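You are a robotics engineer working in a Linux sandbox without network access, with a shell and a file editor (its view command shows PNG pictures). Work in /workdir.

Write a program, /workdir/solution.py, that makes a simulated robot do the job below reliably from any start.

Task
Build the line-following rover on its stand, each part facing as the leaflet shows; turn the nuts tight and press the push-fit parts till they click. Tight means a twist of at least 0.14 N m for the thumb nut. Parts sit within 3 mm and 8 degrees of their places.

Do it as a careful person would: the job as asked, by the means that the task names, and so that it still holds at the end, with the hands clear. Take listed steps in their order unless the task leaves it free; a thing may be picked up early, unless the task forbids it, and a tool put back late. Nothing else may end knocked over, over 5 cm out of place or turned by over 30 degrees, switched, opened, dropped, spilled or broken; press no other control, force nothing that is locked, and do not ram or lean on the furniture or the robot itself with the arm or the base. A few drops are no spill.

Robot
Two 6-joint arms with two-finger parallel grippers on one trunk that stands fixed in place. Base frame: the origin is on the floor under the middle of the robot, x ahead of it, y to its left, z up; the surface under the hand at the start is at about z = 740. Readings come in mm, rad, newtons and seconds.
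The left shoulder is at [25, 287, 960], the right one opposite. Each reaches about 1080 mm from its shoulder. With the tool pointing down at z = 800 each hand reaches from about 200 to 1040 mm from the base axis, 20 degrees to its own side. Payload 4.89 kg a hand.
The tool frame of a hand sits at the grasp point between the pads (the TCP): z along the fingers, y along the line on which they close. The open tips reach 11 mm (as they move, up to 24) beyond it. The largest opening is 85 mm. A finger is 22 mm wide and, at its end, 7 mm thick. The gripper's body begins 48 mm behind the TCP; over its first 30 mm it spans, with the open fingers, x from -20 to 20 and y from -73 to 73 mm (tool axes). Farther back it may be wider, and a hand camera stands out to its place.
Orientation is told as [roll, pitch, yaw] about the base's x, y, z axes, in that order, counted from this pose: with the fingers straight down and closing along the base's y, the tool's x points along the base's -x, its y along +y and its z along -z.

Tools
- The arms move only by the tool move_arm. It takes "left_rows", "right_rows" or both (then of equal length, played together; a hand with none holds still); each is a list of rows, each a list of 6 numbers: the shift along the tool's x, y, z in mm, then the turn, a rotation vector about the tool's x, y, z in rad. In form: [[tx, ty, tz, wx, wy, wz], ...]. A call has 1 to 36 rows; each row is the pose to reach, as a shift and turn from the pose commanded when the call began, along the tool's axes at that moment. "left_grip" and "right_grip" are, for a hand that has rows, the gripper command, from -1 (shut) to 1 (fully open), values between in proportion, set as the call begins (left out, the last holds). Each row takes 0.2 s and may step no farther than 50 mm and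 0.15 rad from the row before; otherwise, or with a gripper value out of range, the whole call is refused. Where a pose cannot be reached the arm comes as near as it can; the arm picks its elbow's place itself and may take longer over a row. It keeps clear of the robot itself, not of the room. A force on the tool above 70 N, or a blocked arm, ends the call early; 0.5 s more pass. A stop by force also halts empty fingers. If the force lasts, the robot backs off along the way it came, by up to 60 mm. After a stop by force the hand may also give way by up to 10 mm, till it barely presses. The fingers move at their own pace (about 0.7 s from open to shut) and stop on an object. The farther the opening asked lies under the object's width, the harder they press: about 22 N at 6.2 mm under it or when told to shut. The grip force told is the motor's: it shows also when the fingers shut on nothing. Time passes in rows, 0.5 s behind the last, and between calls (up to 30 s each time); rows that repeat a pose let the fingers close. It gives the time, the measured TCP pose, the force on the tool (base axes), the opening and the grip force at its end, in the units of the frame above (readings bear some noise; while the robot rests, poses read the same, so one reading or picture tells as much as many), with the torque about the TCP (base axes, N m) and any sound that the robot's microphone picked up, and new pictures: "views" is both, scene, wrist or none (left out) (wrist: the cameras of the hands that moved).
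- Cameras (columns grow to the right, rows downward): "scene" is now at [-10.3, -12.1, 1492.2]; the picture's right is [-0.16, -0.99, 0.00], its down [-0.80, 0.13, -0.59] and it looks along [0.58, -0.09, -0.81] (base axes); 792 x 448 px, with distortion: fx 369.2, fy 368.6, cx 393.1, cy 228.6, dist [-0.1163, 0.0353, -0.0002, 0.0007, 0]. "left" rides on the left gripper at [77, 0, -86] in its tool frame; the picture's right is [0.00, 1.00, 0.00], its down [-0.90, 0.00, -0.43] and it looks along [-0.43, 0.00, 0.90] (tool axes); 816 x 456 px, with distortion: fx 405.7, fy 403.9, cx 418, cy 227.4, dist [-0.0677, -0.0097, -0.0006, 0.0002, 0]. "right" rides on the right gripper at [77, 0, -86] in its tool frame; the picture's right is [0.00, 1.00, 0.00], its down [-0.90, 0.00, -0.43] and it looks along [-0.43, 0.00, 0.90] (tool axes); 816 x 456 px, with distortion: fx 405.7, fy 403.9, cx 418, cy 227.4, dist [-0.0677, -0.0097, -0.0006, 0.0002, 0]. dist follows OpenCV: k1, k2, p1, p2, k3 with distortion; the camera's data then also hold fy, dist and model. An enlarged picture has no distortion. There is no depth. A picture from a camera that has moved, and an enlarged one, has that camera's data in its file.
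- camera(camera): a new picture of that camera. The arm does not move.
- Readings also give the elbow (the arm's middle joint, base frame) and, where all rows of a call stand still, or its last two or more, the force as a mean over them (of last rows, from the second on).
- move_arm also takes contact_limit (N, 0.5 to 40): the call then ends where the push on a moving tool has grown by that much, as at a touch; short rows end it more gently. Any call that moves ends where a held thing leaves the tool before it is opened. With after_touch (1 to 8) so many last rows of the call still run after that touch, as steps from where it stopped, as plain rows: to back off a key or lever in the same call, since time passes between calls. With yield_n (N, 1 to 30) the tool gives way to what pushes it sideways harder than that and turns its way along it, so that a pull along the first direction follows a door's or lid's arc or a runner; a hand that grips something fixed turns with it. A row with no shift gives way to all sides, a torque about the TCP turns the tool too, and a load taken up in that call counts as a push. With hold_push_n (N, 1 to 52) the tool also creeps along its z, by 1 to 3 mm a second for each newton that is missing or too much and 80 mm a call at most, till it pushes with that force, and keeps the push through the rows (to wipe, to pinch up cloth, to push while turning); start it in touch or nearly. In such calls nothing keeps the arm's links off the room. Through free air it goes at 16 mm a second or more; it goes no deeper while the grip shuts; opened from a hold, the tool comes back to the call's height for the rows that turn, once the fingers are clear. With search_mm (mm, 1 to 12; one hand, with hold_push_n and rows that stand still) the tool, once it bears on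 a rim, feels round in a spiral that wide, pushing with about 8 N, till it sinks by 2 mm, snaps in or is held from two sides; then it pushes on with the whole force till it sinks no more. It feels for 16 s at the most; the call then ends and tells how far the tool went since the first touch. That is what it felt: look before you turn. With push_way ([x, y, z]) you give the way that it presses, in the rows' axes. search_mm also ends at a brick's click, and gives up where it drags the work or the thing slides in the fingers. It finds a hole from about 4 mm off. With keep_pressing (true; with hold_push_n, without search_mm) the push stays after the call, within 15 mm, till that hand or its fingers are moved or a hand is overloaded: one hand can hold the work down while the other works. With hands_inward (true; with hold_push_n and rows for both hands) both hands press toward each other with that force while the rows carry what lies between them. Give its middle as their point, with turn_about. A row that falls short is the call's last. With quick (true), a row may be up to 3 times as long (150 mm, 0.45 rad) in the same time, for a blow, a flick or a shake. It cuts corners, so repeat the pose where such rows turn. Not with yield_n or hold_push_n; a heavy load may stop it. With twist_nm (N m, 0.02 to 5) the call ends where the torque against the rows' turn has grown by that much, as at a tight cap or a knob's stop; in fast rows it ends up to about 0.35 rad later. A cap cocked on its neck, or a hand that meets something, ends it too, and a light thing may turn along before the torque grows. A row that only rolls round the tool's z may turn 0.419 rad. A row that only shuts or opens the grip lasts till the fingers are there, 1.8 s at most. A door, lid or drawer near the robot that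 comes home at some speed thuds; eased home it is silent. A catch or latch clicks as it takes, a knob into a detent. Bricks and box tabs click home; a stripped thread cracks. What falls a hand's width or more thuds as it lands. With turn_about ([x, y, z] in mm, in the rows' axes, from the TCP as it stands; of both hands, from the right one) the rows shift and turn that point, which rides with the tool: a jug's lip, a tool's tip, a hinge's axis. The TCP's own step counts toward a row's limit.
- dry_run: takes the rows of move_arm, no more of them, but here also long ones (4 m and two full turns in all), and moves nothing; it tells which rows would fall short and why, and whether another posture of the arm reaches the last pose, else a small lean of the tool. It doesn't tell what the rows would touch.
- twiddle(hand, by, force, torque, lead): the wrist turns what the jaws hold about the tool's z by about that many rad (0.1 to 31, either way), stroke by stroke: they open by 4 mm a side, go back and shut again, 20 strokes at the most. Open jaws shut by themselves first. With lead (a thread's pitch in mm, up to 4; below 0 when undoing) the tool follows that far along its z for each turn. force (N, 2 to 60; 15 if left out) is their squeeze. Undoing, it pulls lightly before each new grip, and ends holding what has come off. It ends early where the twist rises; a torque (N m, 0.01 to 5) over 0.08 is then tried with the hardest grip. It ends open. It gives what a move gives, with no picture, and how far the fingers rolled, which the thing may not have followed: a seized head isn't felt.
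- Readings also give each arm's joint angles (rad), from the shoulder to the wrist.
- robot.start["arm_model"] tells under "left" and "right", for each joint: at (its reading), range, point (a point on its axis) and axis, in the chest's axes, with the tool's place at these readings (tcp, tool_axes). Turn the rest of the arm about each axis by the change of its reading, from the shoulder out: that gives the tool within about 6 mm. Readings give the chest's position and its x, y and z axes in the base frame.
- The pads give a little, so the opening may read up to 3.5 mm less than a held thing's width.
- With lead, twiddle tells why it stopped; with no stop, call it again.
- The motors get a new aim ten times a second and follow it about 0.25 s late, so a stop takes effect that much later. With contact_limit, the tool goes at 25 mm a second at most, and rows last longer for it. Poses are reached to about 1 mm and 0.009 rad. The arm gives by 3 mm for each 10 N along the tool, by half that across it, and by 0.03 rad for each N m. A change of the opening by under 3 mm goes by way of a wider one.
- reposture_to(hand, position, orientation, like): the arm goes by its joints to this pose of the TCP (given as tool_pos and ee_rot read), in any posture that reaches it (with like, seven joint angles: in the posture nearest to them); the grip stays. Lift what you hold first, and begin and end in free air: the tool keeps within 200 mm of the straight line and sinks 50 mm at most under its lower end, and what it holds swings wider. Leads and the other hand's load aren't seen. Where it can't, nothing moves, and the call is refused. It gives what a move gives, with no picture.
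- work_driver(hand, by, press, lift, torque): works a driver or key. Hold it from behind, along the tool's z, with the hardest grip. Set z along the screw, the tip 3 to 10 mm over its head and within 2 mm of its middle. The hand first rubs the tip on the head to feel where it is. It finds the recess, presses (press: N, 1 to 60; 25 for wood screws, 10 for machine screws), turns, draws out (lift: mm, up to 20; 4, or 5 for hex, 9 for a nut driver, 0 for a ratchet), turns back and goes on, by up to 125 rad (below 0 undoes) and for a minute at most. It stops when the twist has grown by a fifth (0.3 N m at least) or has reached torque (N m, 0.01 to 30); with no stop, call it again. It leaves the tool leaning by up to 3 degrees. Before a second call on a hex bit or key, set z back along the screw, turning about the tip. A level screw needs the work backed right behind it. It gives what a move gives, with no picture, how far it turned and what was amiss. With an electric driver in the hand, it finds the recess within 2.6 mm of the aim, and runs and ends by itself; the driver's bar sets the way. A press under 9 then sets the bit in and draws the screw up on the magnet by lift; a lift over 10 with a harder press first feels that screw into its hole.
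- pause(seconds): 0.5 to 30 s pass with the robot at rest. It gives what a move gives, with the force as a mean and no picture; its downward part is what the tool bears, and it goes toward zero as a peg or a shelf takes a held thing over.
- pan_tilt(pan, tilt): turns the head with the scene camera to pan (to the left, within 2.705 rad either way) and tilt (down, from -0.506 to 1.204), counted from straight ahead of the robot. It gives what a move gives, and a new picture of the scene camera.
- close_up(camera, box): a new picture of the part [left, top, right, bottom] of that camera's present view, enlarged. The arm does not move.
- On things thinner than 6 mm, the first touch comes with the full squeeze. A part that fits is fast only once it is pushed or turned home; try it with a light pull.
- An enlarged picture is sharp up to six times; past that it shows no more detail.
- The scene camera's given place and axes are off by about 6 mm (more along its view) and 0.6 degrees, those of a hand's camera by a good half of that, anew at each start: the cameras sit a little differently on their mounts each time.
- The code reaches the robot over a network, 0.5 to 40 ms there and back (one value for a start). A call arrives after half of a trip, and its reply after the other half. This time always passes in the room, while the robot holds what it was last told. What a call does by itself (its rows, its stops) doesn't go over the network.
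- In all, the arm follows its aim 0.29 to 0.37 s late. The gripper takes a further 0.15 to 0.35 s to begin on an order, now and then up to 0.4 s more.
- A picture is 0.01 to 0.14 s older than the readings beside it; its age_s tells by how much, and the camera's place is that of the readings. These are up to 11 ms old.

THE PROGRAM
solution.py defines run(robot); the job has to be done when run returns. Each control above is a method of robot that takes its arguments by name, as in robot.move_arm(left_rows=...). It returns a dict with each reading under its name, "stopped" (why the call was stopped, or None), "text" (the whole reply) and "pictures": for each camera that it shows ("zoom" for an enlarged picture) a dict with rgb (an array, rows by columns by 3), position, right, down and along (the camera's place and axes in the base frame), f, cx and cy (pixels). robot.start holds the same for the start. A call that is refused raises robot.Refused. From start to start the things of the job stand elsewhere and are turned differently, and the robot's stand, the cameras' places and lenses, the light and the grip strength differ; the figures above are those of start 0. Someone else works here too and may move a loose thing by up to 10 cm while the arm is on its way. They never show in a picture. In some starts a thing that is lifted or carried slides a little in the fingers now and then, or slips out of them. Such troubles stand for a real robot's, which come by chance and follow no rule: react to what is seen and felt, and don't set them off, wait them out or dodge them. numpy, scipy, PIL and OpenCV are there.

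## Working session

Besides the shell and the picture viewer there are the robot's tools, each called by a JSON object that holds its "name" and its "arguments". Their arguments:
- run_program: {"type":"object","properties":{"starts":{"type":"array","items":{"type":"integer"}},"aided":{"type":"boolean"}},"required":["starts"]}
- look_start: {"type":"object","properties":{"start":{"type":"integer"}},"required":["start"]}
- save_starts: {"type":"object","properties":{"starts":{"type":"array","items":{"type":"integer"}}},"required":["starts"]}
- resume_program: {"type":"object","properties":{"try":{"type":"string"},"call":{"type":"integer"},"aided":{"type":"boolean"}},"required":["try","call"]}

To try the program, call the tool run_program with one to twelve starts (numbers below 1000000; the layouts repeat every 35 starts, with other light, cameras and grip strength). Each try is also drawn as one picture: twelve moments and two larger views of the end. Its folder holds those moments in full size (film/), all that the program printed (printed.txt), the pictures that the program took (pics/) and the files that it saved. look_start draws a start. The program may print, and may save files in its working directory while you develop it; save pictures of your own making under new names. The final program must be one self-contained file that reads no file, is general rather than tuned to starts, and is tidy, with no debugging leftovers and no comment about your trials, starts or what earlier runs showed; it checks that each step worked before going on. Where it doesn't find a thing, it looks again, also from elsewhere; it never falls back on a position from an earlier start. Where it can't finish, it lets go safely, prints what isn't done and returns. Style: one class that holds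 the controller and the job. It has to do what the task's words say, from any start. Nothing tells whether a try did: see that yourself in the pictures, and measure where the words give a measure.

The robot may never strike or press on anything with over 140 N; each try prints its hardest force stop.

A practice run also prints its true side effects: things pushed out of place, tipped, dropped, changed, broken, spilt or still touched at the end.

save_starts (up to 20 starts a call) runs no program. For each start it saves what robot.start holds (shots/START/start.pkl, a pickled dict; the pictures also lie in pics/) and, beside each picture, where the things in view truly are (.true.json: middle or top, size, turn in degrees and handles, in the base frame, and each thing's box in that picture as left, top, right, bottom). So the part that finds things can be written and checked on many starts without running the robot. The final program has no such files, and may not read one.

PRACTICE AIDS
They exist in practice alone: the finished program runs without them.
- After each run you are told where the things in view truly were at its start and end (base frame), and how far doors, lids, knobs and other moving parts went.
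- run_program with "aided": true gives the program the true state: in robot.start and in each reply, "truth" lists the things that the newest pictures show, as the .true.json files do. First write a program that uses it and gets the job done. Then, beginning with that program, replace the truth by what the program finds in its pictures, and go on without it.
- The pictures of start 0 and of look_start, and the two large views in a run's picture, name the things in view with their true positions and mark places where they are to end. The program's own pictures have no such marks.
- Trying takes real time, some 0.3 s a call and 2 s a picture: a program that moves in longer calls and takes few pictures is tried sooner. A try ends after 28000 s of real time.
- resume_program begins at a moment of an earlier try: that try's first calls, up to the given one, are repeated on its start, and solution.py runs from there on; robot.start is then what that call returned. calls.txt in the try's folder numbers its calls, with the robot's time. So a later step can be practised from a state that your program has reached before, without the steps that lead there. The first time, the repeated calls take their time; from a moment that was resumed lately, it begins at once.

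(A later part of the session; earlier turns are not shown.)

```bash
cd /workdir && cat src/e_vision.py
```

```text
# ---------------------------------------------------------------- pictures

# For each colour: the ends of its line in the plane of ln(red / green) and ln(blue / green), the width of that line,
# and the least and most brightness, with the surroundings at 1.
TINTS = {'red': ((0.45, -0.03), (1.6, -0.25), 0.19, 0.1, 3),
         'blue': ((-0.2, 0.36), (-1.2, 1.2), 0.19, 0.1, 3),
         'green': ((-0.42, -0.25), (-1.6, -0.75), 0.18, 0.1, 3),
         'purple': ((0.15, 0.33), (0.8, 1.3), 0.16, 0.1, 3),
         'orange': ((0.44, -0.3), (0.75, -1.0), 0.13, 0.25, 3),
         'amber': ((0.44, -0.7), (0.55, -2.3), 0.17, 0.2, 3),
         'yellow': ((0.16, -0.8), (0.28, -2.8), 0.15, 0.15, 3),
         'teal': ((-0.17, 0.05), (-0.7, 0.2), 0.1, 0.1, 0.72),
         'white': ((-0.05, 0.03), (0.14, -0.22), 0.09, 0.55, 3),
         'black': ((-0.05, 0.02), (0.12, -0.2), 0.2, 0, 0.52),
         'metal': ((-0.15, 0.1), (0.2, -0.35), 0.1, 0.2, 3),
         'brass': ((0, -0.2), (0.25, -0.9), 0.15, 0.2, 3),
         'wood': ((0.14, -0.26), (0.36, -0.62), 0.06, 0.4, 1.6),
         'table': ((-0.02, 0), (-0.25, 0.14), 0.055, 0.5, 1.3)}
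LEVEL = 150.0


def likeness(rgb):
    """For each pixel and colour, from 0 to 1, how well a surface of that colour would explain it."""
    tint = np.log((rgb[..., [0, 2]] + 6) / (rgb[..., 1:2] + 6))
    brightness = rgb @ np.array([0.33, 0.47, 0.2]) / LEVEL
    result = np.ones(rgb.shape[:-1] + (len(COLOURS),), np.float32)
    for name, (start, end, width, least, most) in TINTS.items():
        line, offset = np.subtract(end, start), tint - start
        aside = offset - np.clip(offset @ line / (line @ line), 0, 1)[..., None] * line
        inside = np.clip((brightness - least) / 0.12 + 1, 0, 1) * np.clip((most - brightness) / 0.12 + 1, 0, 1)
        result[..., COLOUR[name]] = np.exp(-0.5 * ((aside ** 2).sum(-1) / width ** 2) ** 1.5) * inside
    return result


def evidence_table():
    """For each of 64^3 pixel values and each colour: from -1 (surely not that) to 1 (that, and no background)."""
    levels = np.arange(64) * 4 + 1.5
    like = likeness(np.stack(np.meshgrid(levels, levels, levels, indexing='ij'), -1).reshape(-1, 3))
    ground = np.repeat(like[:, [COLOUR['wood'], COLOUR['table']]].max(1, keepdims=True), len(COLOURS), 1)
    ground[:, COLOUR['wood']], ground[:, COLOUR['table']] = like[:, COLOUR['table']], like[:, COLOUR['wood']]
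    for shiny in ('white', 'brass'):
        like[:, COLOUR[shiny]] = np.maximum(like[:, COLOUR[shiny]], 0.8 * like[:, [COLOUR['wood'], COLOUR['table']]].max(1))
    table = like * (1 - ground) - (1 - like) * (1 + ground) / 2
    table[:, COLOUR['any']] = 0
    return table


EVIDENCE = evidence_table()


def balanced(rgb):
    """The picture with the colour cast taken out, so that table and boards look as usual."""
    rgb = cv2.GaussianBlur(rgb.astype(np.float32), (0, 0), 0.7)
    sample = rgb[::12, ::12].reshape(-1, 3)
    brightness = sample.mean(1)
    sample = sample[brightness > 0.6 * np.percentile(brightness, 75)]
    gain = np.clip(LEVEL / np.median(sample.mean(1)), 0.75, 1.6)
    shifts = np.linspace(-0.16, 0.16, 9)
    casts = np.array([[red, 0, blue] for red in shifts for blue in shifts])
    like = likeness(sample[::4] * gain * np.exp(casts)[:, None])
    merit = like[..., [COLOUR['wood'], COLOUR['table']]].max(-1).mean(1) - 3 * (casts ** 2).sum(1)
    weight = np.exp((merit - merit.max()) / 0.02)
    return rgb * (gain * np.exp(weight @ casts / weight.sum())).astype(np.float32)


def make_view(picture, camera, screens=()):
    """A picture without distortion, its camera's pose, and the (body, pose) pairs that may hide things in it."""
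    rgb = balanced(picture['rgb'])
    return Record(rgb=rgb, lab=cv2.cvtColor(np.minimum(rgb / 300, 1), cv2.COLOR_RGB2Lab), camera=camera,
                  eye=camera[:3, 3], focal=picture['f'], centre=np.array([picture['cx'], picture['cy']]) - 0.5,
                  size=np.array(rgb.shape[1::-1]), screens=list(screens))


def screened(view, things, without=None):
    """The same view with more things that may hide something in it, and without a body that is looked for."""
    screens = [pair for pair in view.screens if pair[0] is not without] + [(t.body, t.pose) for t in things]
    return Record(**{**vars(view), 'screens': screens})


def project(view, points):
    local = apply(inverse(view.camera), points)
    return local[..., :2] / np.maximum(local[..., 2:], 1) * view.focal + view.centre


def rays(view, pixels):
    flat = (np.asarray(pixels, float) - view.centre) / view.focal
    return unit(np.concatenate([flat, np.ones_like(flat[..., :1])], -1)) @ view.camera[:3, :3].T


def on_level(view, pixels, height):
    """Where the rays through pixels reach a height."""
    along = rays(view, pixels)
    return view.eye + along * (height - view.eye[2]) / np.minimum(along[..., 2:], -0.01)


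def seen(view, points):
    """Which points are in the picture with nothing known before them."""
    pixels = project(view, points)
    clear = ((pixels > 3) & (pixels < view.size - 4)).all(1)
    far = np.linalg.norm(points - view.eye, axis=1)
    for body, place in view.screens:
        depth = cast(body, apply(inverse(place), view.eye), unit(points - view.eye) @ place[:3, :3])
        clear &= depth.min(0) > far - 1
    return clear


def sample(image, pixels):
    return cv2.remap(image, pixels.astype(np.float32), None, cv2.INTER_LINEAR, borderMode=cv2.BORDER_REPLICATE)


def codes(rgb):
    """Each pixel's row in the table of evidence."""
    level = np.clip(rgb / np.maximum(rgb.max(-1, keepdims=True) / 255, 1) / 4, 0, 63).astype(np.int32)
    return (level[..., 0] * 64 + level[..., 1]) * 64 + level[..., 2]


# ---------------------------------------------------------------- fitting shapes to pictures

AREA_WORTH = 1 / 6
FOUND, CERTAIN = 0.2, 0.5  # the shares of evidence at which a thing counts as seen, and as beyond doubt


def surface(body, eye):
    """An even scatter of the body's points that face the eye, their colours, and the area that each stands for."""
    middle = (body.low + body.high) / 2
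    axes = between(Z, middle - eye)
    span = (body.corners - middle) @ axes[:, :2]
    step = max(0.7 * body.spacing, np.sqrt(np.prod(np.ptp(span, axis=0)) / 700))
    lines = [np.arange(low, high, step) for low, high in zip(1.08 * span.min(0), 1.08 * span.max(0))]
    along = unit(middle + np.stack(np.meshgrid(*lines), -1).reshape(-1, 2) @ axes[:, :2].T - eye)
    depth = cast(body, eye, along)
    met = np.isfinite(depth.min(0))
    return eye + along[met] * depth.min(0)[met, None], body.colour[depth.argmin(0)[met]], step ** 2


def edges_near(view, body, place, reach):
    """Looks across the body's outline, by `reach` either way, for the three likeliest edges at each point."""
    line = outline(body, apply(inverse(place), view.eye))
    points, out = apply(place, line.points), line.out @ place[:3, :3].T
    keep = seen(view, points) & seen(view, points + out * min(reach, 2))
    if keep.sum() < 4:
        return None
    points, out, inner, outer = points[keep], out[keep], line.inner[keep], line.outer[keep]
    tangents = body.edges[line.index[keep], 3:6] @ place[:3, :3].T
    pixels = project(view, points)
    ahead = project(view, points + tangents) - pixels
    scale = view.focal / np.median((points - view.eye) @ view.camera[:3, 2])
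    along = unit(ahead)
    normal = along[:, ::-1] * (1, -1)
    normal *= np.sign(((project(view, points + out) - pixels) * normal).sum(1, keepdims=True) + 1e-9)
    step = max(0.5, reach * scale / 24)
    lag = max(1, round(1 / step))
    offsets = step * np.arange(-(count := int(max(reach * scale, 2) / step) + 4 * lag), count + 1)
    grid = pixels[:, None] + offsets[:, None] * normal[:, None]
    lab = sum(sample(view.lab, grid + shift * along[:, None]) for shift in (-1.5, 0, 1.5)) / 3 * (1, 1.5, 1.5)
    slope = np.linalg.norm(lab[:, 2 * lag:] - lab[:, :-2 * lag], axis=2)[:, 2 * lag:-2 * lag]
    code = codes(sample(view.rgb, grid))
    ours = EVIDENCE[code, inner[:, None]] - EVIDENCE[code, outer[:, None]]
    change = (ours[:, :-6 * lag] - ours[:, 6 * lag:]) / 2
    worth = slope / (slope + 5) * np.clip(0.75 + change, 0.15, 1.25)
    before, peak, after = slope[:, :-2], slope[:, 1:-1], slope[:, 2:]
    worth = worth[:, 1:-1] * (peak >= before) * (peak > after)
    found = offsets[3 * lag + 1:-3 * lag - 1] + step * np.clip(
        0.5 * (before - after) / np.minimum(before - 2 * peak + after, -1e-6), -0.5, 0.5)
    best = np.argsort(-worth, axis=1)[:, :3]
    pull = np.stack([((project(view, points + axis * 0.01) - pixels) * normal).sum(1) for axis in (X, Y, Z)], 1)
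    length = np.minimum(np.linalg.norm(ahead, axis=1) / scale, 1) * body.spacing * np.where(line.crease[keep], 0.2, 1)
    return Record(points=points, pull=pull * 100 / scale, length=length, grain=1 / scale,
                  found=np.take_along_axis(found, best, 1) / scale, worth=np.take_along_axis(worth, best, 1))


def stiffness(shift, angle, axes=np.eye(3)):
    """How firmly a pose is believed, from the spread of its place and of its angles along some axes."""
    spread = np.r_[np.broadcast_to(shift, 3), np.broadcast_to(angle, 3)]
    both = np.kron(np.eye(2), axes)
    return both @ np.diag(spread ** -2.0) @ both.T


def twist_between(a, b):
    return np.r_[b[:3, 3] - a[:3, 3], turn_vector(b[:3, :3] @ a[:3, :3].T)]


def refine(body, place, views, reaches=(4, 2, 1), belief=stiffness(6, 0.25)):
    """Moves a pose until the body's outline lies on edges of the views. Gives the pose and its stiffness."""
    start, firmness = place, belief
    for reach in reaches:
        parts = [e for e in (edges_near(view, body, place, reach) for view in views) if e]
        if not parts:
            break
        points, pull, length, found, worth = (np.concatenate([getattr(e, name) for e in parts])
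                                              for name in ('points', 'pull', 'length', 'found', 'worth'))
        noise = np.concatenate([np.full(len(e.points), np.hypot(0.12, 0.4 * e.grain)) for e in parts])[:, None]
        lever = np.c_[pull, np.cross(points - place[:3, 3], pull)]
        step, back = np.zeros(6), twist_between(place, start)
        for width in reach * np.array([0.7, 0.6, 0.5, 0.4, 0.3, 0.25, 0.2, 0.2]):
            near = worth * np.exp(-0.5 * (found - (lever @ step)[:, None]) ** 2 / (width ** 2 + noise ** 2))
            share = near / (near.sum(1, keepdims=True) + 0.25) * length[:, None] / 8 / noise ** 2
            firmness = belief + lever.T @ (lever * share.sum(1, keepdims=True))
            step = np.linalg.solve(firmness, lever.T @ (share * found).sum(1) + belief @ back)
        place = pose(place[:3, 3] + step[:3], turn(step[3:]) @ place[:3, :3])
    return place, firmness


def rate(body, place, views, slack=0.35):
    """How well the views bear out a pose: the sum of the evidence, the most it could be, and its share of that."""
    on_edges = on_faces = length = extent = 0.0
    for view in views:
        edges = edges_near(view, body, place, 3 * slack)
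        if not edges:
            continue
        near = np.exp(-0.5 * edges.found ** 2 / (slack ** 2 + edges.grain ** 2))
        on_edges += (2 * np.minimum(edges.worth * near, 0.8).max(1) - 0.6) @ edges.length
        length += edges.length.sum()
        points, colours, area = surface(body, apply(inverse(place), view.eye))
        points = apply(place, points)
        pixels, shown = sample(view.rgb, project(view, points)[None])[0], seen(view, points)
        on_faces += EVIDENCE[codes(pixels), colours][shown].sum() * area * AREA_WORTH
        extent += shown.sum() * area * AREA_WORTH
    total, amount = on_edges + on_faces, length + extent
    share = min(total / max(amount, 1), 1.5 * on_edges / max(length, 1))
    return Record(pose=place, total=total, amount=amount, share=share)


def patch(view, centre, radius, grain):
    """The view around a point, square to the line of sight: maps of edges in six directions, then of each colour."""
    axes = between(Z, centre - view.eye)
    line = np.arange(-(half := int(radius / grain)), half + 1) * grain
    points = centre + np.stack(np.meshgrid(line, line), -1) @ axes[:, :2].T
    shown = seen(view, points[::3, ::3].reshape(-1, 3)).reshape((2 * half) // 3 + 1, -1)
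    shown = cv2.resize(shown.astype(np.float32), points.shape[:2])
    pixels = project(view, points)
    blur = max(0.4 * grain * view.focal / np.linalg.norm(centre - view.eye), 0.3)
    lab, rgb = (sample(cv2.GaussianBlur(image, (0, 0), blur), pixels) for image in (view.lab, view.rgb))
    right, down = (cv2.Sobel(lab, cv2.CV_32F, *way) / 4 for way in ((1, 0), (0, 1)))
    maps = []
    for angle in np.arange(6) * np.pi / 6:
        c, s = np.float32(np.cos(angle)), np.float32(np.sin(angle))
        edge = np.linalg.norm(c * right + s * down, axis=2) - np.linalg.norm(c * down - s * right, axis=2) - 1.5
        edge = np.maximum(edge, 0)
        maps.append(2 * cv2.GaussianBlur(cv2.dilate(edge / (edge + 5), np.ones((2, 2))), (0, 0), 0.8) - 0.6)
    maps = np.concatenate([maps, np.moveaxis(EVIDENCE[codes(rgb)], 2, 0)]) * shown
    return Record(maps=maps.astype(np.float32), axes=axes, eye=view.eye, half=half)


def match(body, place, area, shifts, grain):
    """The evidence in a patch for the body at a pose, with each of these shifts."""
    eye = apply(inverse(place), area.eye)
    line, (points, colours, weight) = outline(body, eye), surface(body, eye)
    axes = place[:3, :3].T @ area.axes
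    out, tangents = line.out @ axes, body.edges[line.index, 3:6] @ axes
    layers = np.r_[np.round(np.arctan2(out[:, 1], out[:, 0]) * 6 / np.pi).astype(int) % 6, 6 + colours]
    weights = np.r_[np.hypot(tangents[:, 0], tangents[:, 1]) * body.spacing * np.where(line.crease, 0.2, 1),
                    np.full(len(points), weight * AREA_WORTH)].astype(np.float32)
    local = (np.r_[line.points, points] - eye) @ axes
    moves = np.round(shifts @ area.axes[:, :2] / grain).astype(int)
    first, size = moves.min(0), np.ptp(moves, axis=0) + 1
    corner = np.round(local[:, :2] / local[:, 2:] * np.linalg.norm(eye) / grain).astype(int) + area.half + first
    corner = np.clip(corner, 0, 2 * area.half + 1 - size)
    windows = np.lib.stride_tricks.sliding_window_view(area.maps, size[::-1], (1, 2))
    scores = np.tensordot(weights, windows[layers, corner[:, 1], corner[:, 0]], 1)
    return scores[moves[:, 1] - first[1], moves[:, 0] - first[0]]


def resting_turns(part, yaws=None):
    """The ways in which a part may be turned when it lies on something level."""
    turns = []
    for up in part.rests:
        upright = part.spin is not None and abs(up[part.spin]) > 0.9
        for yaw in [0] if upright else np.arange(0, 2 * np.pi - 0.01, np.pi / 12) if yaws is None else yaws:
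            axes = pose(axes=turn(Z * yaw) @ between(up, Z))
            if all(difference(part, axes, other)[1] > 0.01 for other in turns[-24:] if len(part.flips) > 1):
                turns.append(axes)
    return [t[:3, :3] for t in turns]


def search(part, near, views, reach, floors, turns, tilts=0, keep=6):
    """The likeliest poses of a part that lies within reach of a point, on a floor at one of these heights."""
    body = part.body
    size = size_of(body)
    grain = max(0.55 * body.spacing, reach / 28)
    centre = np.r_[near[:2], np.mean(floors) + min(size / 2, lowest(body, turns[0]))]
    areas = [patch(view, centre, 1.15 * (size + reach) + np.ptp(floors) + 0.5 * size, grain) for view in views]
    line = np.arange(-reach, reach + 0.01, grain)
    grid = np.stack(np.meshgrid(line, line, np.array(floors, float) - centre[2]), -1).reshape(-1, 3)
    grid = grid[np.hypot(grid[:, 0], grid[:, 1]) <= reach]

    def best_place(axes):
        shifts = grid + Z * lowest(body, axes)
        scores = sum(match(body, pose(centre, axes), area, shifts, grain) for area in areas)
        return Record(total=scores.max(), pose=pose(centre + shifts[scores.argmax()], axes))

    found = distinct(part, [best_place(axes) for axes in turns], 0.3)
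    for _ in range(tilts):
        leans = [turn(Z * k * np.pi / 3) @ X * 0.3 for k in range(6)]
        found += [best_place(turn(lean) @ guess.pose[:3, :3]) for guess in found[:4] for lean in leans]
        found = distinct(part, found, 0.25)
    return [guess.pose for guess in distinct(part, found, 0.5)[:keep]]


def distinct(part, guesses, angle, most=12):
    """The best guesses, without those that are nearly the same as a better one."""
    kept = []
    for guess in sorted(guesses, key=lambda g: -g.total):
        if len(kept) < most and all((difference(part, guess.pose, k.pose) > np.array([8, angle])).any() for k in kept):
            kept.append(guess)
    return kept


def settle(part, guesses, views, reaches=(4, 2, 1)):
    """Refines and rates guesses; gives the distinct ones, best first."""
    return distinct(part, [rate(part.body, refine(part.body, guess, views, reaches)[0], views) for guess in guesses], 0.5)


def by_its_hole(place, views):
    """A wheel's pose, turned round if its hub's hole is on the other side. None if no view shows a face well."""
    view = max(views, key=lambda view: abs(unit(view.eye - place[:3, 3]) @ place[:3, 1]))
    facing = unit(view.eye - place[:3, 3]) @ place[:3, 1]
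    place = place if facing > 0 else place @ HALF_TURN['z']
    ring = np.array([turn(Y * k * np.pi / 6) @ X for k in range(12)])
    points = apply(place, np.array([0.8, 1.6, 4.9])[:, None, None] * ring + 11 * Y)
    if abs(facing) < 0.55 or not seen(view, points[2]).all():
        return None
    light = sample(view.rgb, project(view, points))[..., :2].mean(2)
    return place if np.percentile(light[:2], 30) < 0.68 * np.median(light[2]) else place @ HALF_TURN['z']


def covered(view, solids_at):
    """The pixels that some (solid, pose) pairs take up."""
    mask = np.zeros(view.size[::-1], np.uint8)
    signs = np.array(list(itertools.product((1, -1), repeat=3)))
    for solid, place in solids_at:
        corners = project(view, apply(place, solid.centre + signs * (solid.half + 1.5)))
        cv2.fillConvexPoly(mask, cv2.convexHull(np.clip(corners, -5000, 5000).astype(np.int32)), 1)
    return mask > 0


def hints(view, part, known):
    """Where a picture has the part's colour, or for a shiny part any contrast, that no known thing accounts for."""
    shiny = COLOURS[part.colour] in ('white', 'brass')
    solids = [(solid, t.pose) for t in known for solid in t.body.solids]
    alike = (part.colour, COLOUR['white'], COLOUR['metal'], COLOUR['any']) if shiny else (part.colour, COLOUR['white'])
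    evidence = EVIDENCE[codes(view.rgb), part.colour]
    heat = np.maximum(evidence, 0)
    heat[covered(view, [pair for pair in solids if pair[0].colour in alike])] = 0
    if shiny:
        lab = np.clip(view.lab * 2 + (0, 128, 128), 0, 255).astype(np.uint8)
        contrast = np.linalg.norm(lab.astype(np.float32) - cv2.medianBlur(lab, int(view.focal / 16) * 2 + 1), axis=2)
        contrast[covered(view, [pair for pair in solids if pair[0].colour != COLOUR['wood'] or pair[0].half.max() < 60])] = 0
        heat = np.maximum(heat / 2, np.clip(contrast / 30 - 0.15, 0, 1) * (evidence > -0.45))
    shown = ~covered(view, [(solid, place) for body, place in view.screens for solid in body.solids])
    return np.dstack([heat * shown, shown]).astype(np.float32)


def spots(part, views, known, middle, extent, heights, most):
    """The places in an area, at some heights, where the views agree best that the part may be."""
    lines = [np.arange(-half, half, 2.5) + centre for centre, half in zip(middle, extent)]
    images, found = [hints(view, part, known) for view in views], []
    for height in heights:
        grid = np.stack(np.meshgrid(*lines, height), -1)[:, :, 0]
        total = sum(cv2.remap(image, project(view, grid).astype(np.float32), None, cv2.INTER_LINEAR)
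                    for view, image in zip(views, images))
        heat = cv2.GaussianBlur(total[..., 0] / (total[..., 1] + 0.3), (0, 0), max(size_of(part.body) / 12, 1.6))
        long = 2 * int(size_of(part.body) / 2.5) + 15
        heat -= np.maximum(*[cv2.morphologyEx(heat, cv2.MORPH_OPEN, np.ones(size)) for size in ((1, long), (long, 1))])
        peaks = (heat == cv2.dilate(heat, np.ones((9, 9)))) & (heat > 0.04)
        found += zip(heat[peaks], grid[peaks])
    kept = []
    for _, place in sorted(found, key=lambda pair: -pair[0]):
        if all(np.hypot(*(place - other)[:2]) > 0.7 * size_of(part.body) for other in kept):
            kept.append(place)
    return kept[:most]


def between_boards(view, height):
    """The point on a level where the view is most like a gap between the two wooden boards."""
    grid = np.stack(np.meshgrid(np.arange(300, 1100, 10.0), np.arange(-900, 901, 10.0), height), -1)[:, :, 0]
    wood = cv2.blur(EVIDENCE[codes(sample(view.rgb, project(view, grid))), COLOUR['wood']], (22, 26))
    merit = np.roll(wood, 24, 0) + np.roll(wood, -24, 0) - wood / 2
    return grid[np.unravel_index(merit.argmax(), merit.shape)]


def best_views(views, point, radius, count=3):
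    """The views that show all round a point from nearest."""
    ring = point + radius * np.array([(0, 0, 0), X, -X, Y, -Y, Z])
    shown = [(seen(view, ring).mean(), view) for view in views]
    shown.sort(key=lambda pair: np.linalg.norm(pair[1].eye - point) / (pair[0] + 0.01))
    return [view for share, view in shown[:count] if share > 0.6]


def hand_eye(views, fits):
    """From fits of one fixed body in several views: the error of the camera's mount, and the body's true pose."""
    first, effects, weights = fits[0][0], [], []
    for view, (place, firmness) in zip(views, fits):
        axes, none = view.camera[:3, :3], np.zeros((3, 3))
        swing = np.cross(axes.T, place[:3, 3] - view.eye).T
        effects.append(np.block([[np.eye(3), none, -axes, -swing], [none, np.eye(3), none, -axes]]))
        weights.append(inverse(inverse(firmness) + inverse(stiffness(0.15, 0.001))))
    twists, trust = [twist_between(first, place) for place, _ in fits], np.ones(len(fits))
    for _ in range(6):
        normal = np.diag(np.r_[np.zeros(6), np.full(3, 5.0 ** -2), np.full(3, 0.01 ** -2)])
        normal += sum(t * e.T @ w @ e for t, e, w in zip(trust, effects, weights))
        solution = np.linalg.solve(normal, sum(t * e.T @ w @ d for t, e, w, d in zip(trust, effects, weights, twists)))
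        misses = [d - e @ solution for e, d in zip(effects, twists)]
        trust = np.array([1 / (1 + m @ w @ m / 40) for m, w in zip(misses, weights)])
    body_shift, body_turn, mount_shift, mount_turn = solution.reshape(4, 3)
    return pose(mount_shift, turn(mount_turn)), pose(first[:3, 3] + body_shift, turn(body_turn) @ first[:3, :3])


def true_mount(views, mount, place):
    """A hand camera's mount and the chassis' pose, from rough ones and views of it. None if too few views show it."""
    for reach in (30, 6):
        shown, fits = [], []
        for view in views:
            view.camera = view.tool @ mount
            view.eye = view.camera[:3, 3]
            guess = search(CHASSIS, place[:3, 3], [view], reach, [place[2, 3] - 3], [place[:3, :3]])[0]
            fit = refine(CHASSIS.body, guess, [view], (5, 2.5, 1.2, 0.7))
            if rate(CHASSIS.body, fit[0], [view]).share > FOUND / 2:
                shown.append(view)
                fits.append(fit)
        if len(shown) < 4:
            return None
        error, place = hand_eye(shown, fits)
        mount, place = mount @ error, pose(place[:3, 3], between(place[:3, 2], Z) @ place[:3, :3])
    return mount, place
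```

```bash
cd /workdir && sed -n 1,440p src/f_job.py
```

```text
# ---------------------------------------------------------------- the job

HEADROOM = 105.0                    # above the table, nothing loose reaches this high
WORK_AREA = (65, -45, 0), (305, 480)  # its middle in the chassis' frame, and half its length and width
ON_LEVEL = stiffness((20, 20, 1), (0.005, 0.005, 0.2))
IN_STAND = stiffness((1.5, 1.5, 0.2), (0.002, 0.002, 0.015))
TIGHT = 0.2                         # the twist in N m at which a nut is surely tight
ATTEMPTS = 12                       # how often a step is begun afresh


class RoverBuilder:
    """Moves the arms, keeps track of where everything is, and builds the rover."""

    def __init__(self, robot):
        self.robot, self.state = robot, robot.start
        self.mounts = {hand: HAND_CAMERA for hand in SIDE}
        self.table = 740.0
        self.bases = {}      # the chassis and, once it is on, the deck, each with the parts fitted to it
        self.furniture = []  # the stand, the boards, the deck's rest and the leaflet
        self.loose = []      # the parts that lie about
        self.load = None     # the part in a hand, with its pose in the tool's frame
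        self.last_seen = {}  # for each kind of part, where the one being worked on was last seen or felt
        self.mishaps = []    # the hands and tool poses with which this step has failed so far
        self.phantoms = []   # things that seemed to be parts, but not from near
        self.owed = 0        # how many clicks or tight twists are lacking for all fitted parts to be fast
        self.popped = False  # whether something has been heard to pop out of its seat during this step
        self.grips = {}      # for each kind of part, the ways to hold it
        self.done, self.to_do = [], list(STEPS)

    # ------------------------------------------------------------ moving

    def tool(self, hand):
        axes = Rotation.from_euler('xyz', self.state[hand + '_ee_rot']).as_matrix() @ downward()
        return pose(self.state[hand + '_tool_pos'], axes)

    def width(self, hand):
        return self.state[hand + '_width']

    def play(self, hand, poses, opening=None, **options):
        """Moves through poses, counted from where the hand stands. False if something stopped it."""
        if opening is not None:
            options[hand + '_grip'] = float(np.clip(2 * opening / OPEN - 1, -1, 1))
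        base = self.tool(hand)
        for first in range(0, len(poses), 22):
            batch = poses[first:first + 22]
            steps = [inverse(base) @ goal for goal in batch]
            rows = [np.round(np.r_[step[:3, 3], turn_vector(step[:3, :3])], 5).tolist() for step in steps]
            self.state, base = self.robot.move_arm(**{hand + '_rows': rows}, **options), batch[-1]
            self.listen()
            if self.state['stopped']:
                return False
        return True

    def listen(self):
        heard = ' '.join(line for line in self.state['text'].splitlines() if line.startswith('heard'))
        self.owed += heard.count('pop') - heard.count('snap')
        self.popped |= 'pop' in heard

    def move(self, hand, goal, opening=None, stride=40.0, **options):
        return self.play(hand, path(hand, self.tool(hand), goal, stride) + [goal], opening, **options)

    def stay(self, hand, rows, opening=None, **options):
        return self.play(hand, [self.tool(hand)] * rows, opening, **options)

    def home_in(self, hand, goal, within):
        """Moves gently to a pose and takes out what is left of the error."""
        for _ in range(5):
            shift, angle = gap(self.tool(hand), goal)
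            if shift < within and angle < 0.006:
                break
            if not self.move(hand, goal, stride=10, contact_limit=6):
                return False
        return True

    def force(self, hand):
        return np.array(self.state.get(hand + '_mean force', self.state[hand + '_wrist_force']))

    def resistance(self, hand, way):
        return -self.force(hand) @ way

    def nudge(self, hand, shift):
        self.play(hand, [shifted(self.tool(hand), shift)] * 3)

    def advance(self, hand, way, length, most):
        """Feels its way forward by `length`, or until a click, a pop or a resistance of `most`.

        It gives way to what pushes it sideways, and at the end it takes the push off.
        """
        start, owed, free = self.tool(hand), self.owed, 2
        for _ in range(50):
            left = length - (self.tool(hand) - start)[:3, 3] @ way
            if left < 0.5 or self.owed != owed or self.resistance(hand, way) > most or self.dropped(hand):
                break
            if free < 2 or left < 2:
                aside = self.force(hand) + way * self.resistance(hand, way)
                self.nudge(hand, way * max(most / 20, 0.6) + aside / 10 * (np.linalg.norm(aside) > 1.5))
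                free = free + 1 if self.resistance(hand, way) < 1.2 else 0
                continue
            end, rows, free = shifted(self.tool(hand), way * left), [], 0
            while left > 0:
                left = max(left - np.clip(left / 8, 0.7, 3), 0)
                rows.append(shifted(end, -way * left))
            if self.play(hand, rows, contact_limit=2.5):
                break
        for _ in range(4):
            if self.resistance(hand, way) > 2.5:
                self.nudge(hand, -way * self.resistance(hand, way) / 4)

    def travel(self, hand, goal, opening=None):
        """Goes to a pose by a way that keeps clear of everything."""
        start, points = self.tool(hand), self.obstacles()
        span = (0, OPEN) if opening is not None else (self.width(hand),) * 2
        far = np.hypot(*(goal - start)[:2, 3]) > 70
        floors = self.table, self.table + far * (30 if self.load else HEADROOM - 15), self.table

        def room(tool, floor):
            return clearance(hand, tool, span, points, floor, self.load) if reachable(hand, tool, 3) else -99

        enough, best, most = min(15, room(start, self.table) - 2, room(goal, self.table) - 2), None, -np.inf
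        for rise, back in sorted(itertools.product((0, 30, 60, 110, 180, 260), (0, 70, 160)), key=sum):
            height = max(start[2, 3], goal[2, 3]) + rise
            up, over = (shifted(p, (height - p[2, 3]) * Z - back * X) for p in (start, goal))
            legs = [path(hand, a, b) for a, b in ((start, up), (up, over), (over, goal))]
            least = [min(room(tool, floor) for tool in leg) for leg, floor in zip(legs, floors)]
            merit = min(least[0] - min(enough, 0), *least[1:])
            if merit > most:
                best, most = legs[0] + legs[1] + legs[2], merit
            if merit >= max(enough, 0):
                break
        if most >= min(enough, 3) and self.play(hand, best + [goal] * 2, opening) and gap(self.tool(hand), goal)[0] < 10:
            return True
        self.mishaps.append((hand, goal))
        return False

    def back_off(self, hand, length=55):
        return self.move(hand, self.tool(hand) @ pose(-length * Z), stride=20)

    def park(self, hand):
        goal = pose((480, SIDE[hand] * 500, 1080), downward())
        if gap(self.tool(hand), goal)[0] > 20 and not self.travel(hand, goal, OPEN):
            raise RuntimeError(f'the {hand} arm finds no way back')

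    def use(self, hand):
        """Makes room for one hand by parking the other."""
        self.park('left' if hand == 'right' else 'right')

    # ------------------------------------------------------------ what is where

    @property
    def chassis(self):
        return self.bases['chassis'].pose

    def fixed(self):
        return list(self.bases.values()) + self.furniture

    def known(self, without=None):
        return self.fixed() + [t for t in self.loose if t is not without]

    def screens(self, part):
        """The things that may hide a part."""
        return [t for t in self.known(part) if t.kind not in BOARDS.values()
                and np.hypot(*(t.pose - part.pose)[:2, 3]) < size_of(t.body) + 120]

    def forget(self, part):
        self.loose = [t for t in self.loose if t is not part]

    def obstacles(self, things=None):
        things = self.known() if things is None else things
        points = np.concatenate([np.empty((0, 3))] + [apply(t.pose, t.body.skin) for t in things])
        return points[points[:, 2] > self.table + 2]

    def relief(self, things, middle, extent):
        """A grid over an area, each point raised to the top of the things there."""
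        lines = [np.arange(-half, half + 1, 6.0) + centre for centre, half in zip(middle, extent)]
        grid = np.stack(np.meshgrid(*lines, self.table, indexing='ij'), -1)[:, :, 0]
        points = self.obstacles(things)
        cells = np.round((points[:, :2] - grid[0, 0, :2]) / 6).astype(int)
        inside = ((cells >= 0) & (cells < grid.shape[:2])).all(1)
        np.maximum.at(grid[..., 2], tuple(cells[inside].T), points[inside, 2])
        return grid

    def floors(self, point, radius):
        """The heights at which something may rest near a point."""
        tops = self.relief([t for t in self.fixed() if t.kind is not LEAFLET], point, (radius, radius))[..., 2]
        low, high = np.percentile(tops, (5, 90))
        high = max(high, low + min(radius / 6, 12))
        return np.linspace(low, high, int((high - low) / 5 + 0.5) + 1)

    def track(self, base, views, part):
        """Finds again where the rover is, which has some play in its stand. A part may hide some of it."""
        views = [screened(view, [part], base.body) for view in views]
        change = refine(base.body, base.pose, views, (3, 1.5, 0.8), IN_STAND)[0] @ inverse(base.pose)
        for each in self.bases.values():
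            each.pose = change @ each.pose

    def missing(self, part):
        return sum(step.kind is part for step in self.to_do) - sum(t.kind is part for t in self.loose)

    # ------------------------------------------------------------ looking

    def picture(self, camera, centre, half):
        """An enlarged picture about a pixel, `half` rows up and down, with its camera's pose as given."""
        size = np.array(self.robot.start['pictures'][camera]['rgb'].shape[1::-1])
        half = size * np.clip(half / size[1], 0.1, 0.5)
        centre = np.clip(centre, half, size - half)
        frame_box = [int(round(v)) for v in np.r_[centre - half, centre + half]]
        picture = self.robot.close_up(camera=camera, box=frame_box)['pictures']['zoom']
        axes = Rotation.from_matrix(np.transpose([picture[way] for way in ('right', 'down', 'along')])).as_matrix()
        return picture, pose(picture['position'], axes)

    def look(self, hand, point, radius, screens=()):
        """A view of what lies within a radius of a point, by a hand's camera from where it stands."""
        lens, tool = self.robot.start['pictures'][hand], self.tool(hand)
        local = apply(inverse(tool @ self.mounts[hand]), point)
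        scale = lens['f'] / local[2]
        picture, given = self.picture(hand, local[:2] * scale + (lens['cx'], lens['cy']), radius * scale)
        tool[:3, :3] = given[:3, :3] @ HAND_CAMERA[:3, :3].T
        view = make_view(picture, tool @ self.mounts[hand],
                         [(shape(fingers(self.width(hand)), 50), tool)] + [(t.body, t.pose) for t in screens])
        view.tool = tool
        return view

    def go_and_look(self, hand, point, radius, cost, ranges=(220, 290, 370), without=None):
        """Looks at a point from the place that costs least and gives a free sight. None if there is none."""
        others = [t for t in self.known(without) if np.hypot(*(t.pose[:3, 3] - point)[:2]) < size_of(t.body) + 120]
        points, options = self.obstacles(), []
        for far, yaw, lean in itertools.product(ranges, np.arange(-4, 4) * np.pi / 4, (0.35, 0, -0.3, -0.6)):
            axes = downward(yaw, lean)
            tool = pose(point - axes @ apply(HAND_CAMERA, far * Z), axes)
            if reachable(hand, tool):
                options.append((cost(tool, axes @ HAND_CAMERA[:3, 2]) + (far - ranges[0]) / 250, tool))

        def hindrance(tool):
            if clearance(hand, tool, (OPEN, OPEN), points, self.table + HEADROOM - 20) < 20:
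                return np.inf
            eye = apply(tool, HAND_CAMERA[:3, 3])
            depths = [cast(t.body, apply(inverse(t.pose), eye), unit([point - eye]) @ t.pose[:3, :3]).min() for t in others]
            return 2.0 * (min(depths, default=np.inf) < np.linalg.norm(point - eye) - 15)

        self.use(hand)
        tool = cheapest(options, hindrance)[1]
        if tool is None or not self.travel(hand, tool, OPEN):
            return None
        return self.look(hand, point, radius, self.screens(without) if without else ())

    def look_anew(self, hand, point, radius, views, axis=None, **options):
        """Adds a view of a point from a direction unlike those of the views so far, and roughly along an axis."""
        roll = posture(hand, self.tool(hand)).roll
        wanted = 0.75 if len(views) < 2 else 1.3

        def cost(tool, sight):
            novelty = min((np.arccos(np.clip(sight @ unit(point - v.eye), -1, 1)) for v in views), default=wanted)
            slant = np.arccos(-sight[2])
            return (3 * max(wanted - novelty, 0) + 0.1 * abs(posture(hand, tool).roll - roll)
                    + abs(slant - 0.45) * (1.0 if len(views) < 2 else 0.2)
                    + (0 if axis is None else 6 * max(0.65 - abs(sight @ axis), 0)))

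        view = self.go_and_look(hand, point, radius, cost, **options)
        if view:
            views.append(view)
        return view

    def hand_for(self, point):
        return 'left' if point[1] > 0 else 'right'

    # ------------------------------------------------------------ getting to know the room

    def find_stand(self):
        """Finds the chassis and the leaflet, roughly, with the head's camera."""
        square = resting_turns(CHASSIS, np.arange(-0.3, 0.31, 0.1))
        for pan in (0.0, 0.35, -0.35):
            self.state = self.robot.pan_tilt(pan=pan, tilt=0.8)
            lens = self.state['pictures']['scene']
            view = make_view(*self.picture('scene', np.array([lens['cx'], lens['cy']]), 0.4 * lens['f']))
            guesses = search(CHASSIS, between_boards(view, self.table + 8) + 50 * X, [view], 70,
                             [self.table + TABLE_BELOW_CHASSIS - 3], square, keep=3)
            best = max((rate(CHASSIS.body, refine(CHASSIS.body, guess, [view], (8, 4, 2), ON_LEVEL)[0], [view])
                        for guess in guesses), key=lambda fit: fit.total)
            if best.share > FOUND:
                break
        else:
            raise RuntimeError('the chassis is nowhere to be seen')
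        self.bases['chassis'] = thing(CHASSIS, best.pose)
        behind = apply(self.chassis, (250, -110, 0))
        self.state = self.robot.pan_tilt(pan=float(np.arctan2(behind[1], behind[0])), tilt=0.65)
        view = make_view(*self.picture('scene', np.array([lens['cx'], lens['cy']]), 0.45 * lens['f']))
        leaflet = search(LEAFLET, behind, [view], 170, [self.table], resting_turns(LEAFLET, np.arange(-0.8, 0.81, 0.1)))[0]
        self.furniture = [thing(LEAFLET, refine(LEAFLET.body, leaflet, [view], (24, 12, 6), ON_LEVEL)[0])]

    def calibrate(self, hand):
        """Measures how a hand's camera sits on its mount by looking at the chassis from several sides."""
        views = []
        for ranges in ((190, 240, 300), (260, 330, 400)):
            for yaw, lean in ((0, 0.35), (0, -0.6), (0.8, 0), (1.6, -0.3), (-0.8, 0.35), (-1.6, -0.3), (-2.4, 0.35)):
                wanted = pose(axes=downward(yaw * SIDE[hand], lean))
                views.append(self.go_and_look(hand, apply(self.chassis, (5, 0, 0)), 200,
                                              lambda tool, sight: gap(tool, wanted)[1], ranges))
            found = true_mount([view for view in views if view], self.mounts[hand], self.chassis)
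            if found:
                self.mounts[hand], self.bases['chassis'].pose = found
                self.table = self.chassis[2, 3] - TABLE_BELOW_CHASSIS
                return
        raise RuntimeError(f'the {hand} camera gets too few views of the chassis')

    def sweep(self, hand, slant=0.0):
        """Views from above of a hand's side of the work area."""
        views = []
        for row, x in enumerate((265, 140, 15, -110)):
            for y in (140, 350)[::1 if row % 2 else -1]:
                point = apply(self.chassis, (x, SIDE[hand] * y, -TABLE_BELOW_CHASSIS))
                views.append(self.go_and_look(hand, point, 400, lambda tool, sight: abs(np.arccos(-sight[2]) - slant)
                                              + gap(tool, pose(axes=downward(0, 0.35 - slant)))[1], (320, 400, 480)))
        return [view for view in views if view]

    def find_furniture(self, views):
        leaflet = self.furniture[0]
        leaflet.pose = refine(LEAFLET.body, leaflet.pose, views, (12, 6, 3), ON_LEVEL)[0]
        self.furniture.append(thing(STAND, self.chassis))
        for side, part in BOARDS.items():
            near = apply(self.chassis, (-50, side * 244, -24))
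            chosen = sorted(views, key=lambda view: np.linalg.norm(view.eye - near))[:5]
            guess = search(part, near, chosen, 60, [self.table], resting_turns(part, np.arange(-0.3, 0.31, 0.05)))[0]
            self.furniture.append(thing(part, refine(part.body, guess, chosen, (10, 5, 2), ON_LEVEL)[0]))

    def find_deck_rest(self, views, middle, extent):
        """Finds the wooden rest, which may be hidden under the deck in part or wholly."""
        decks, fits = [t for t in self.loose if t.kind is DECK], []
        places = spots(DECK_REST, views, self.known(), middle, extent, [self.table + 12], 4)
        for place in places + [t.pose[:3, 3] for t in decks]:
            chosen = [screened(view, decks) for view in best_views(views, place, 30)]
            if chosen:
                guess = search(DECK_REST, place, chosen, 65, [self.table], resting_turns(DECK_REST))[0]
                fits.append(rate(DECK_REST.body, refine(DECK_REST.body, guess, chosen, (6, 3, 1.5), ON_LEVEL)[0], chosen))
        fits.sort(key=lambda fit: 0.3 * fit.amount - fit.total)
        self.furniture += [thing(DECK_REST, fit.pose) for fit in fits[:1]]

    def identify(self, part, views, places, count, reach=None):
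        """Tries the part at some places in turn; gives up to `count` new things that are well borne out."""
        size, fits, found = size_of(part.body), [], []
        for tried, place in enumerate(places):
            chosen = best_views(views, place, min(size, 30))
            if chosen:
                guesses = search(part, place, chosen, reach or 8 + 0.5 * size, self.floors(place, size + (reach or 0)),
                                 resting_turns(part), tilts=1, keep=3)
                fits += settle(part, guesses, chosen)[:1]
            found = []
            for fit in sorted(fits, key=lambda fit: -fit.share):
                if fit.share > FOUND and len(found) < count and self.vacant(part, fit.pose, found):
                    found.append(thing(part, fit.pose, share=fit.share))
            if len(found) == count and found[-1].share > CERTAIN - 0.02 * tried:
                break
        return found

    def vacant(self, part, place, others):
        """Whether a part at a pose would be clear of the known things and of some others."""
        core = apply(place, part.body.centre[:1])
        others = self.known() + others + [t for t in self.phantoms if t.kind is part]
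        return all(distance(t.body.solids, apply(inverse(t.pose), core))[0] > 1.5 for t in others)

    def find_parts(self, part, views, middle, extent):
        """Adds to the loose parts the missing ones of a kind that the views show within an area."""
        count = self.missing(part)
        if count > 0:
            heights = self.table + np.array([12] + [32] * (part in (SONAR, WHEEL, SPACER)) + [72] * (part is MAST))
            places = spots(part, views, self.known(), middle, extent, heights, 6 * count + 4)
            self.loose += self.identify(part, views, places, count)

    def survey(self):
        for hand in SIDE:
            self.park(hand)
        self.find_stand()
        views = []
        for hand in ('right', 'left'):
            self.calibrate(hand)
            views += self.sweep(hand)
        self.find_furniture(views)
        middle, extent = apply(self.chassis, WORK_AREA[0]), WORK_AREA[1]
        self.find_parts(DECK, views, middle, extent)
        self.find_deck_rest(views, middle, extent)
        for part in (CONTROLLER, RED_MOTOR, BLUE_MOTOR, SONAR, WHEEL, CELL, MAST, SENSOR, NUT, SPACER):
            self.find_parts(part, views, middle, extent)

    def locate(self, part):
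        """Looks closely at a loose part until its pose is beyond doubt. False if it is not there."""
        kind_, size = part.kind, size_of(part.body)
        hand, near, views = self.hand_for(part.pose[:3, 3]), part.pose[:3, 3], []
        for _ in range(6):
            axis = part.pose[:3, 1] if kind_ is WHEEL and views else None
            if not self.look_anew(hand, near, 1.2 * size + 16, views, axis, without=part):
                break
            if len(views) < 2:
                continue
            guesses = search(kind_, near, views[-3:], 18, self.floors(near, size), resting_turns(kind_), tilts=2)
            fits = settle(kind_, guesses + [part.pose], views, (size / 5 + 2, size / 10 + 1, 1.5, 0.8))
            part.pose, part.views = fits[0].pose, views
            if fits[0].share < FOUND and len(views) > 2:
                return False
            if kind_ is WHEEL:
                sided = by_its_hole(part.pose, views)
                if sided is None:
                    continue
                fits = settle(kind_, [sided], views, (1.5, 0.8))
                part.pose = fits[0].pose
            if fits[0].share > FOUND and all(fits[0].total - fit.total > min(0.06 * fits[0].total, 25) for fit in fits[1:]):
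                return True
        return len(views) > 1 and fits[0].share > FOUND

    def hunt(self, part, near):
        """Looks for a missing part about a place, and then all over the work area from above and aslant."""
        if near is not None:
            near, views = np.r_[near[:2], self.table + 10], []
            for _ in range(3):
                self.look_anew(self.hand_for(near), near, 170, views, ranges=(340, 420))
            self.find_parts(part, views, near, (170, 170))
            if self.missing(part) > 0:
                self.loose += self.identify(part, views, [near], 1, reach=50)
        for slant in (0.0, 0.7):
            if not any(t.kind is part for t in self.loose):
                views = self.sweep('left', slant) + self.sweep('right', slant)
                self.find_parts(part, views, apply(self.chassis, WORK_AREA[0]), np.add(WORK_AREA[1], 90))
                if self.missing(part) > 0:
                    tiles = apply(self.chassis, list(itertools.product((-80, 0, 80), (-40, 40), [0])))
                    self.loose += self.identify(part, views, tiles, 1, reach=55)

    # ------------------------------------------------------------ planning

    def hardship(self, hand, tool, opening, points, way_in=(0, 0, 0)):
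        """What it costs in room and reach to work at a tool pose that is reached from above or along `way_in`."""
        before = shifted(tool, -np.array(way_in))
        if not all(reachable(hand, p) for p in (tool, tool @ pose(-55 * Z), shifted(before, 20 * Z))):
            return np.inf
        room = clearance(hand, tool, opening, points, self.table, most=4)
        if room > 0.7 and np.any(way_in):
            room = clearance(hand, before, opening, points, self.table, most=room)
        if room < 0.7:
            return np.inf
        stance = posture(hand, tool)
        failures = sum(h == hand and (gap(p, tool) < np.array([65, 0.2])).all() for h, p in self.mishaps)
```

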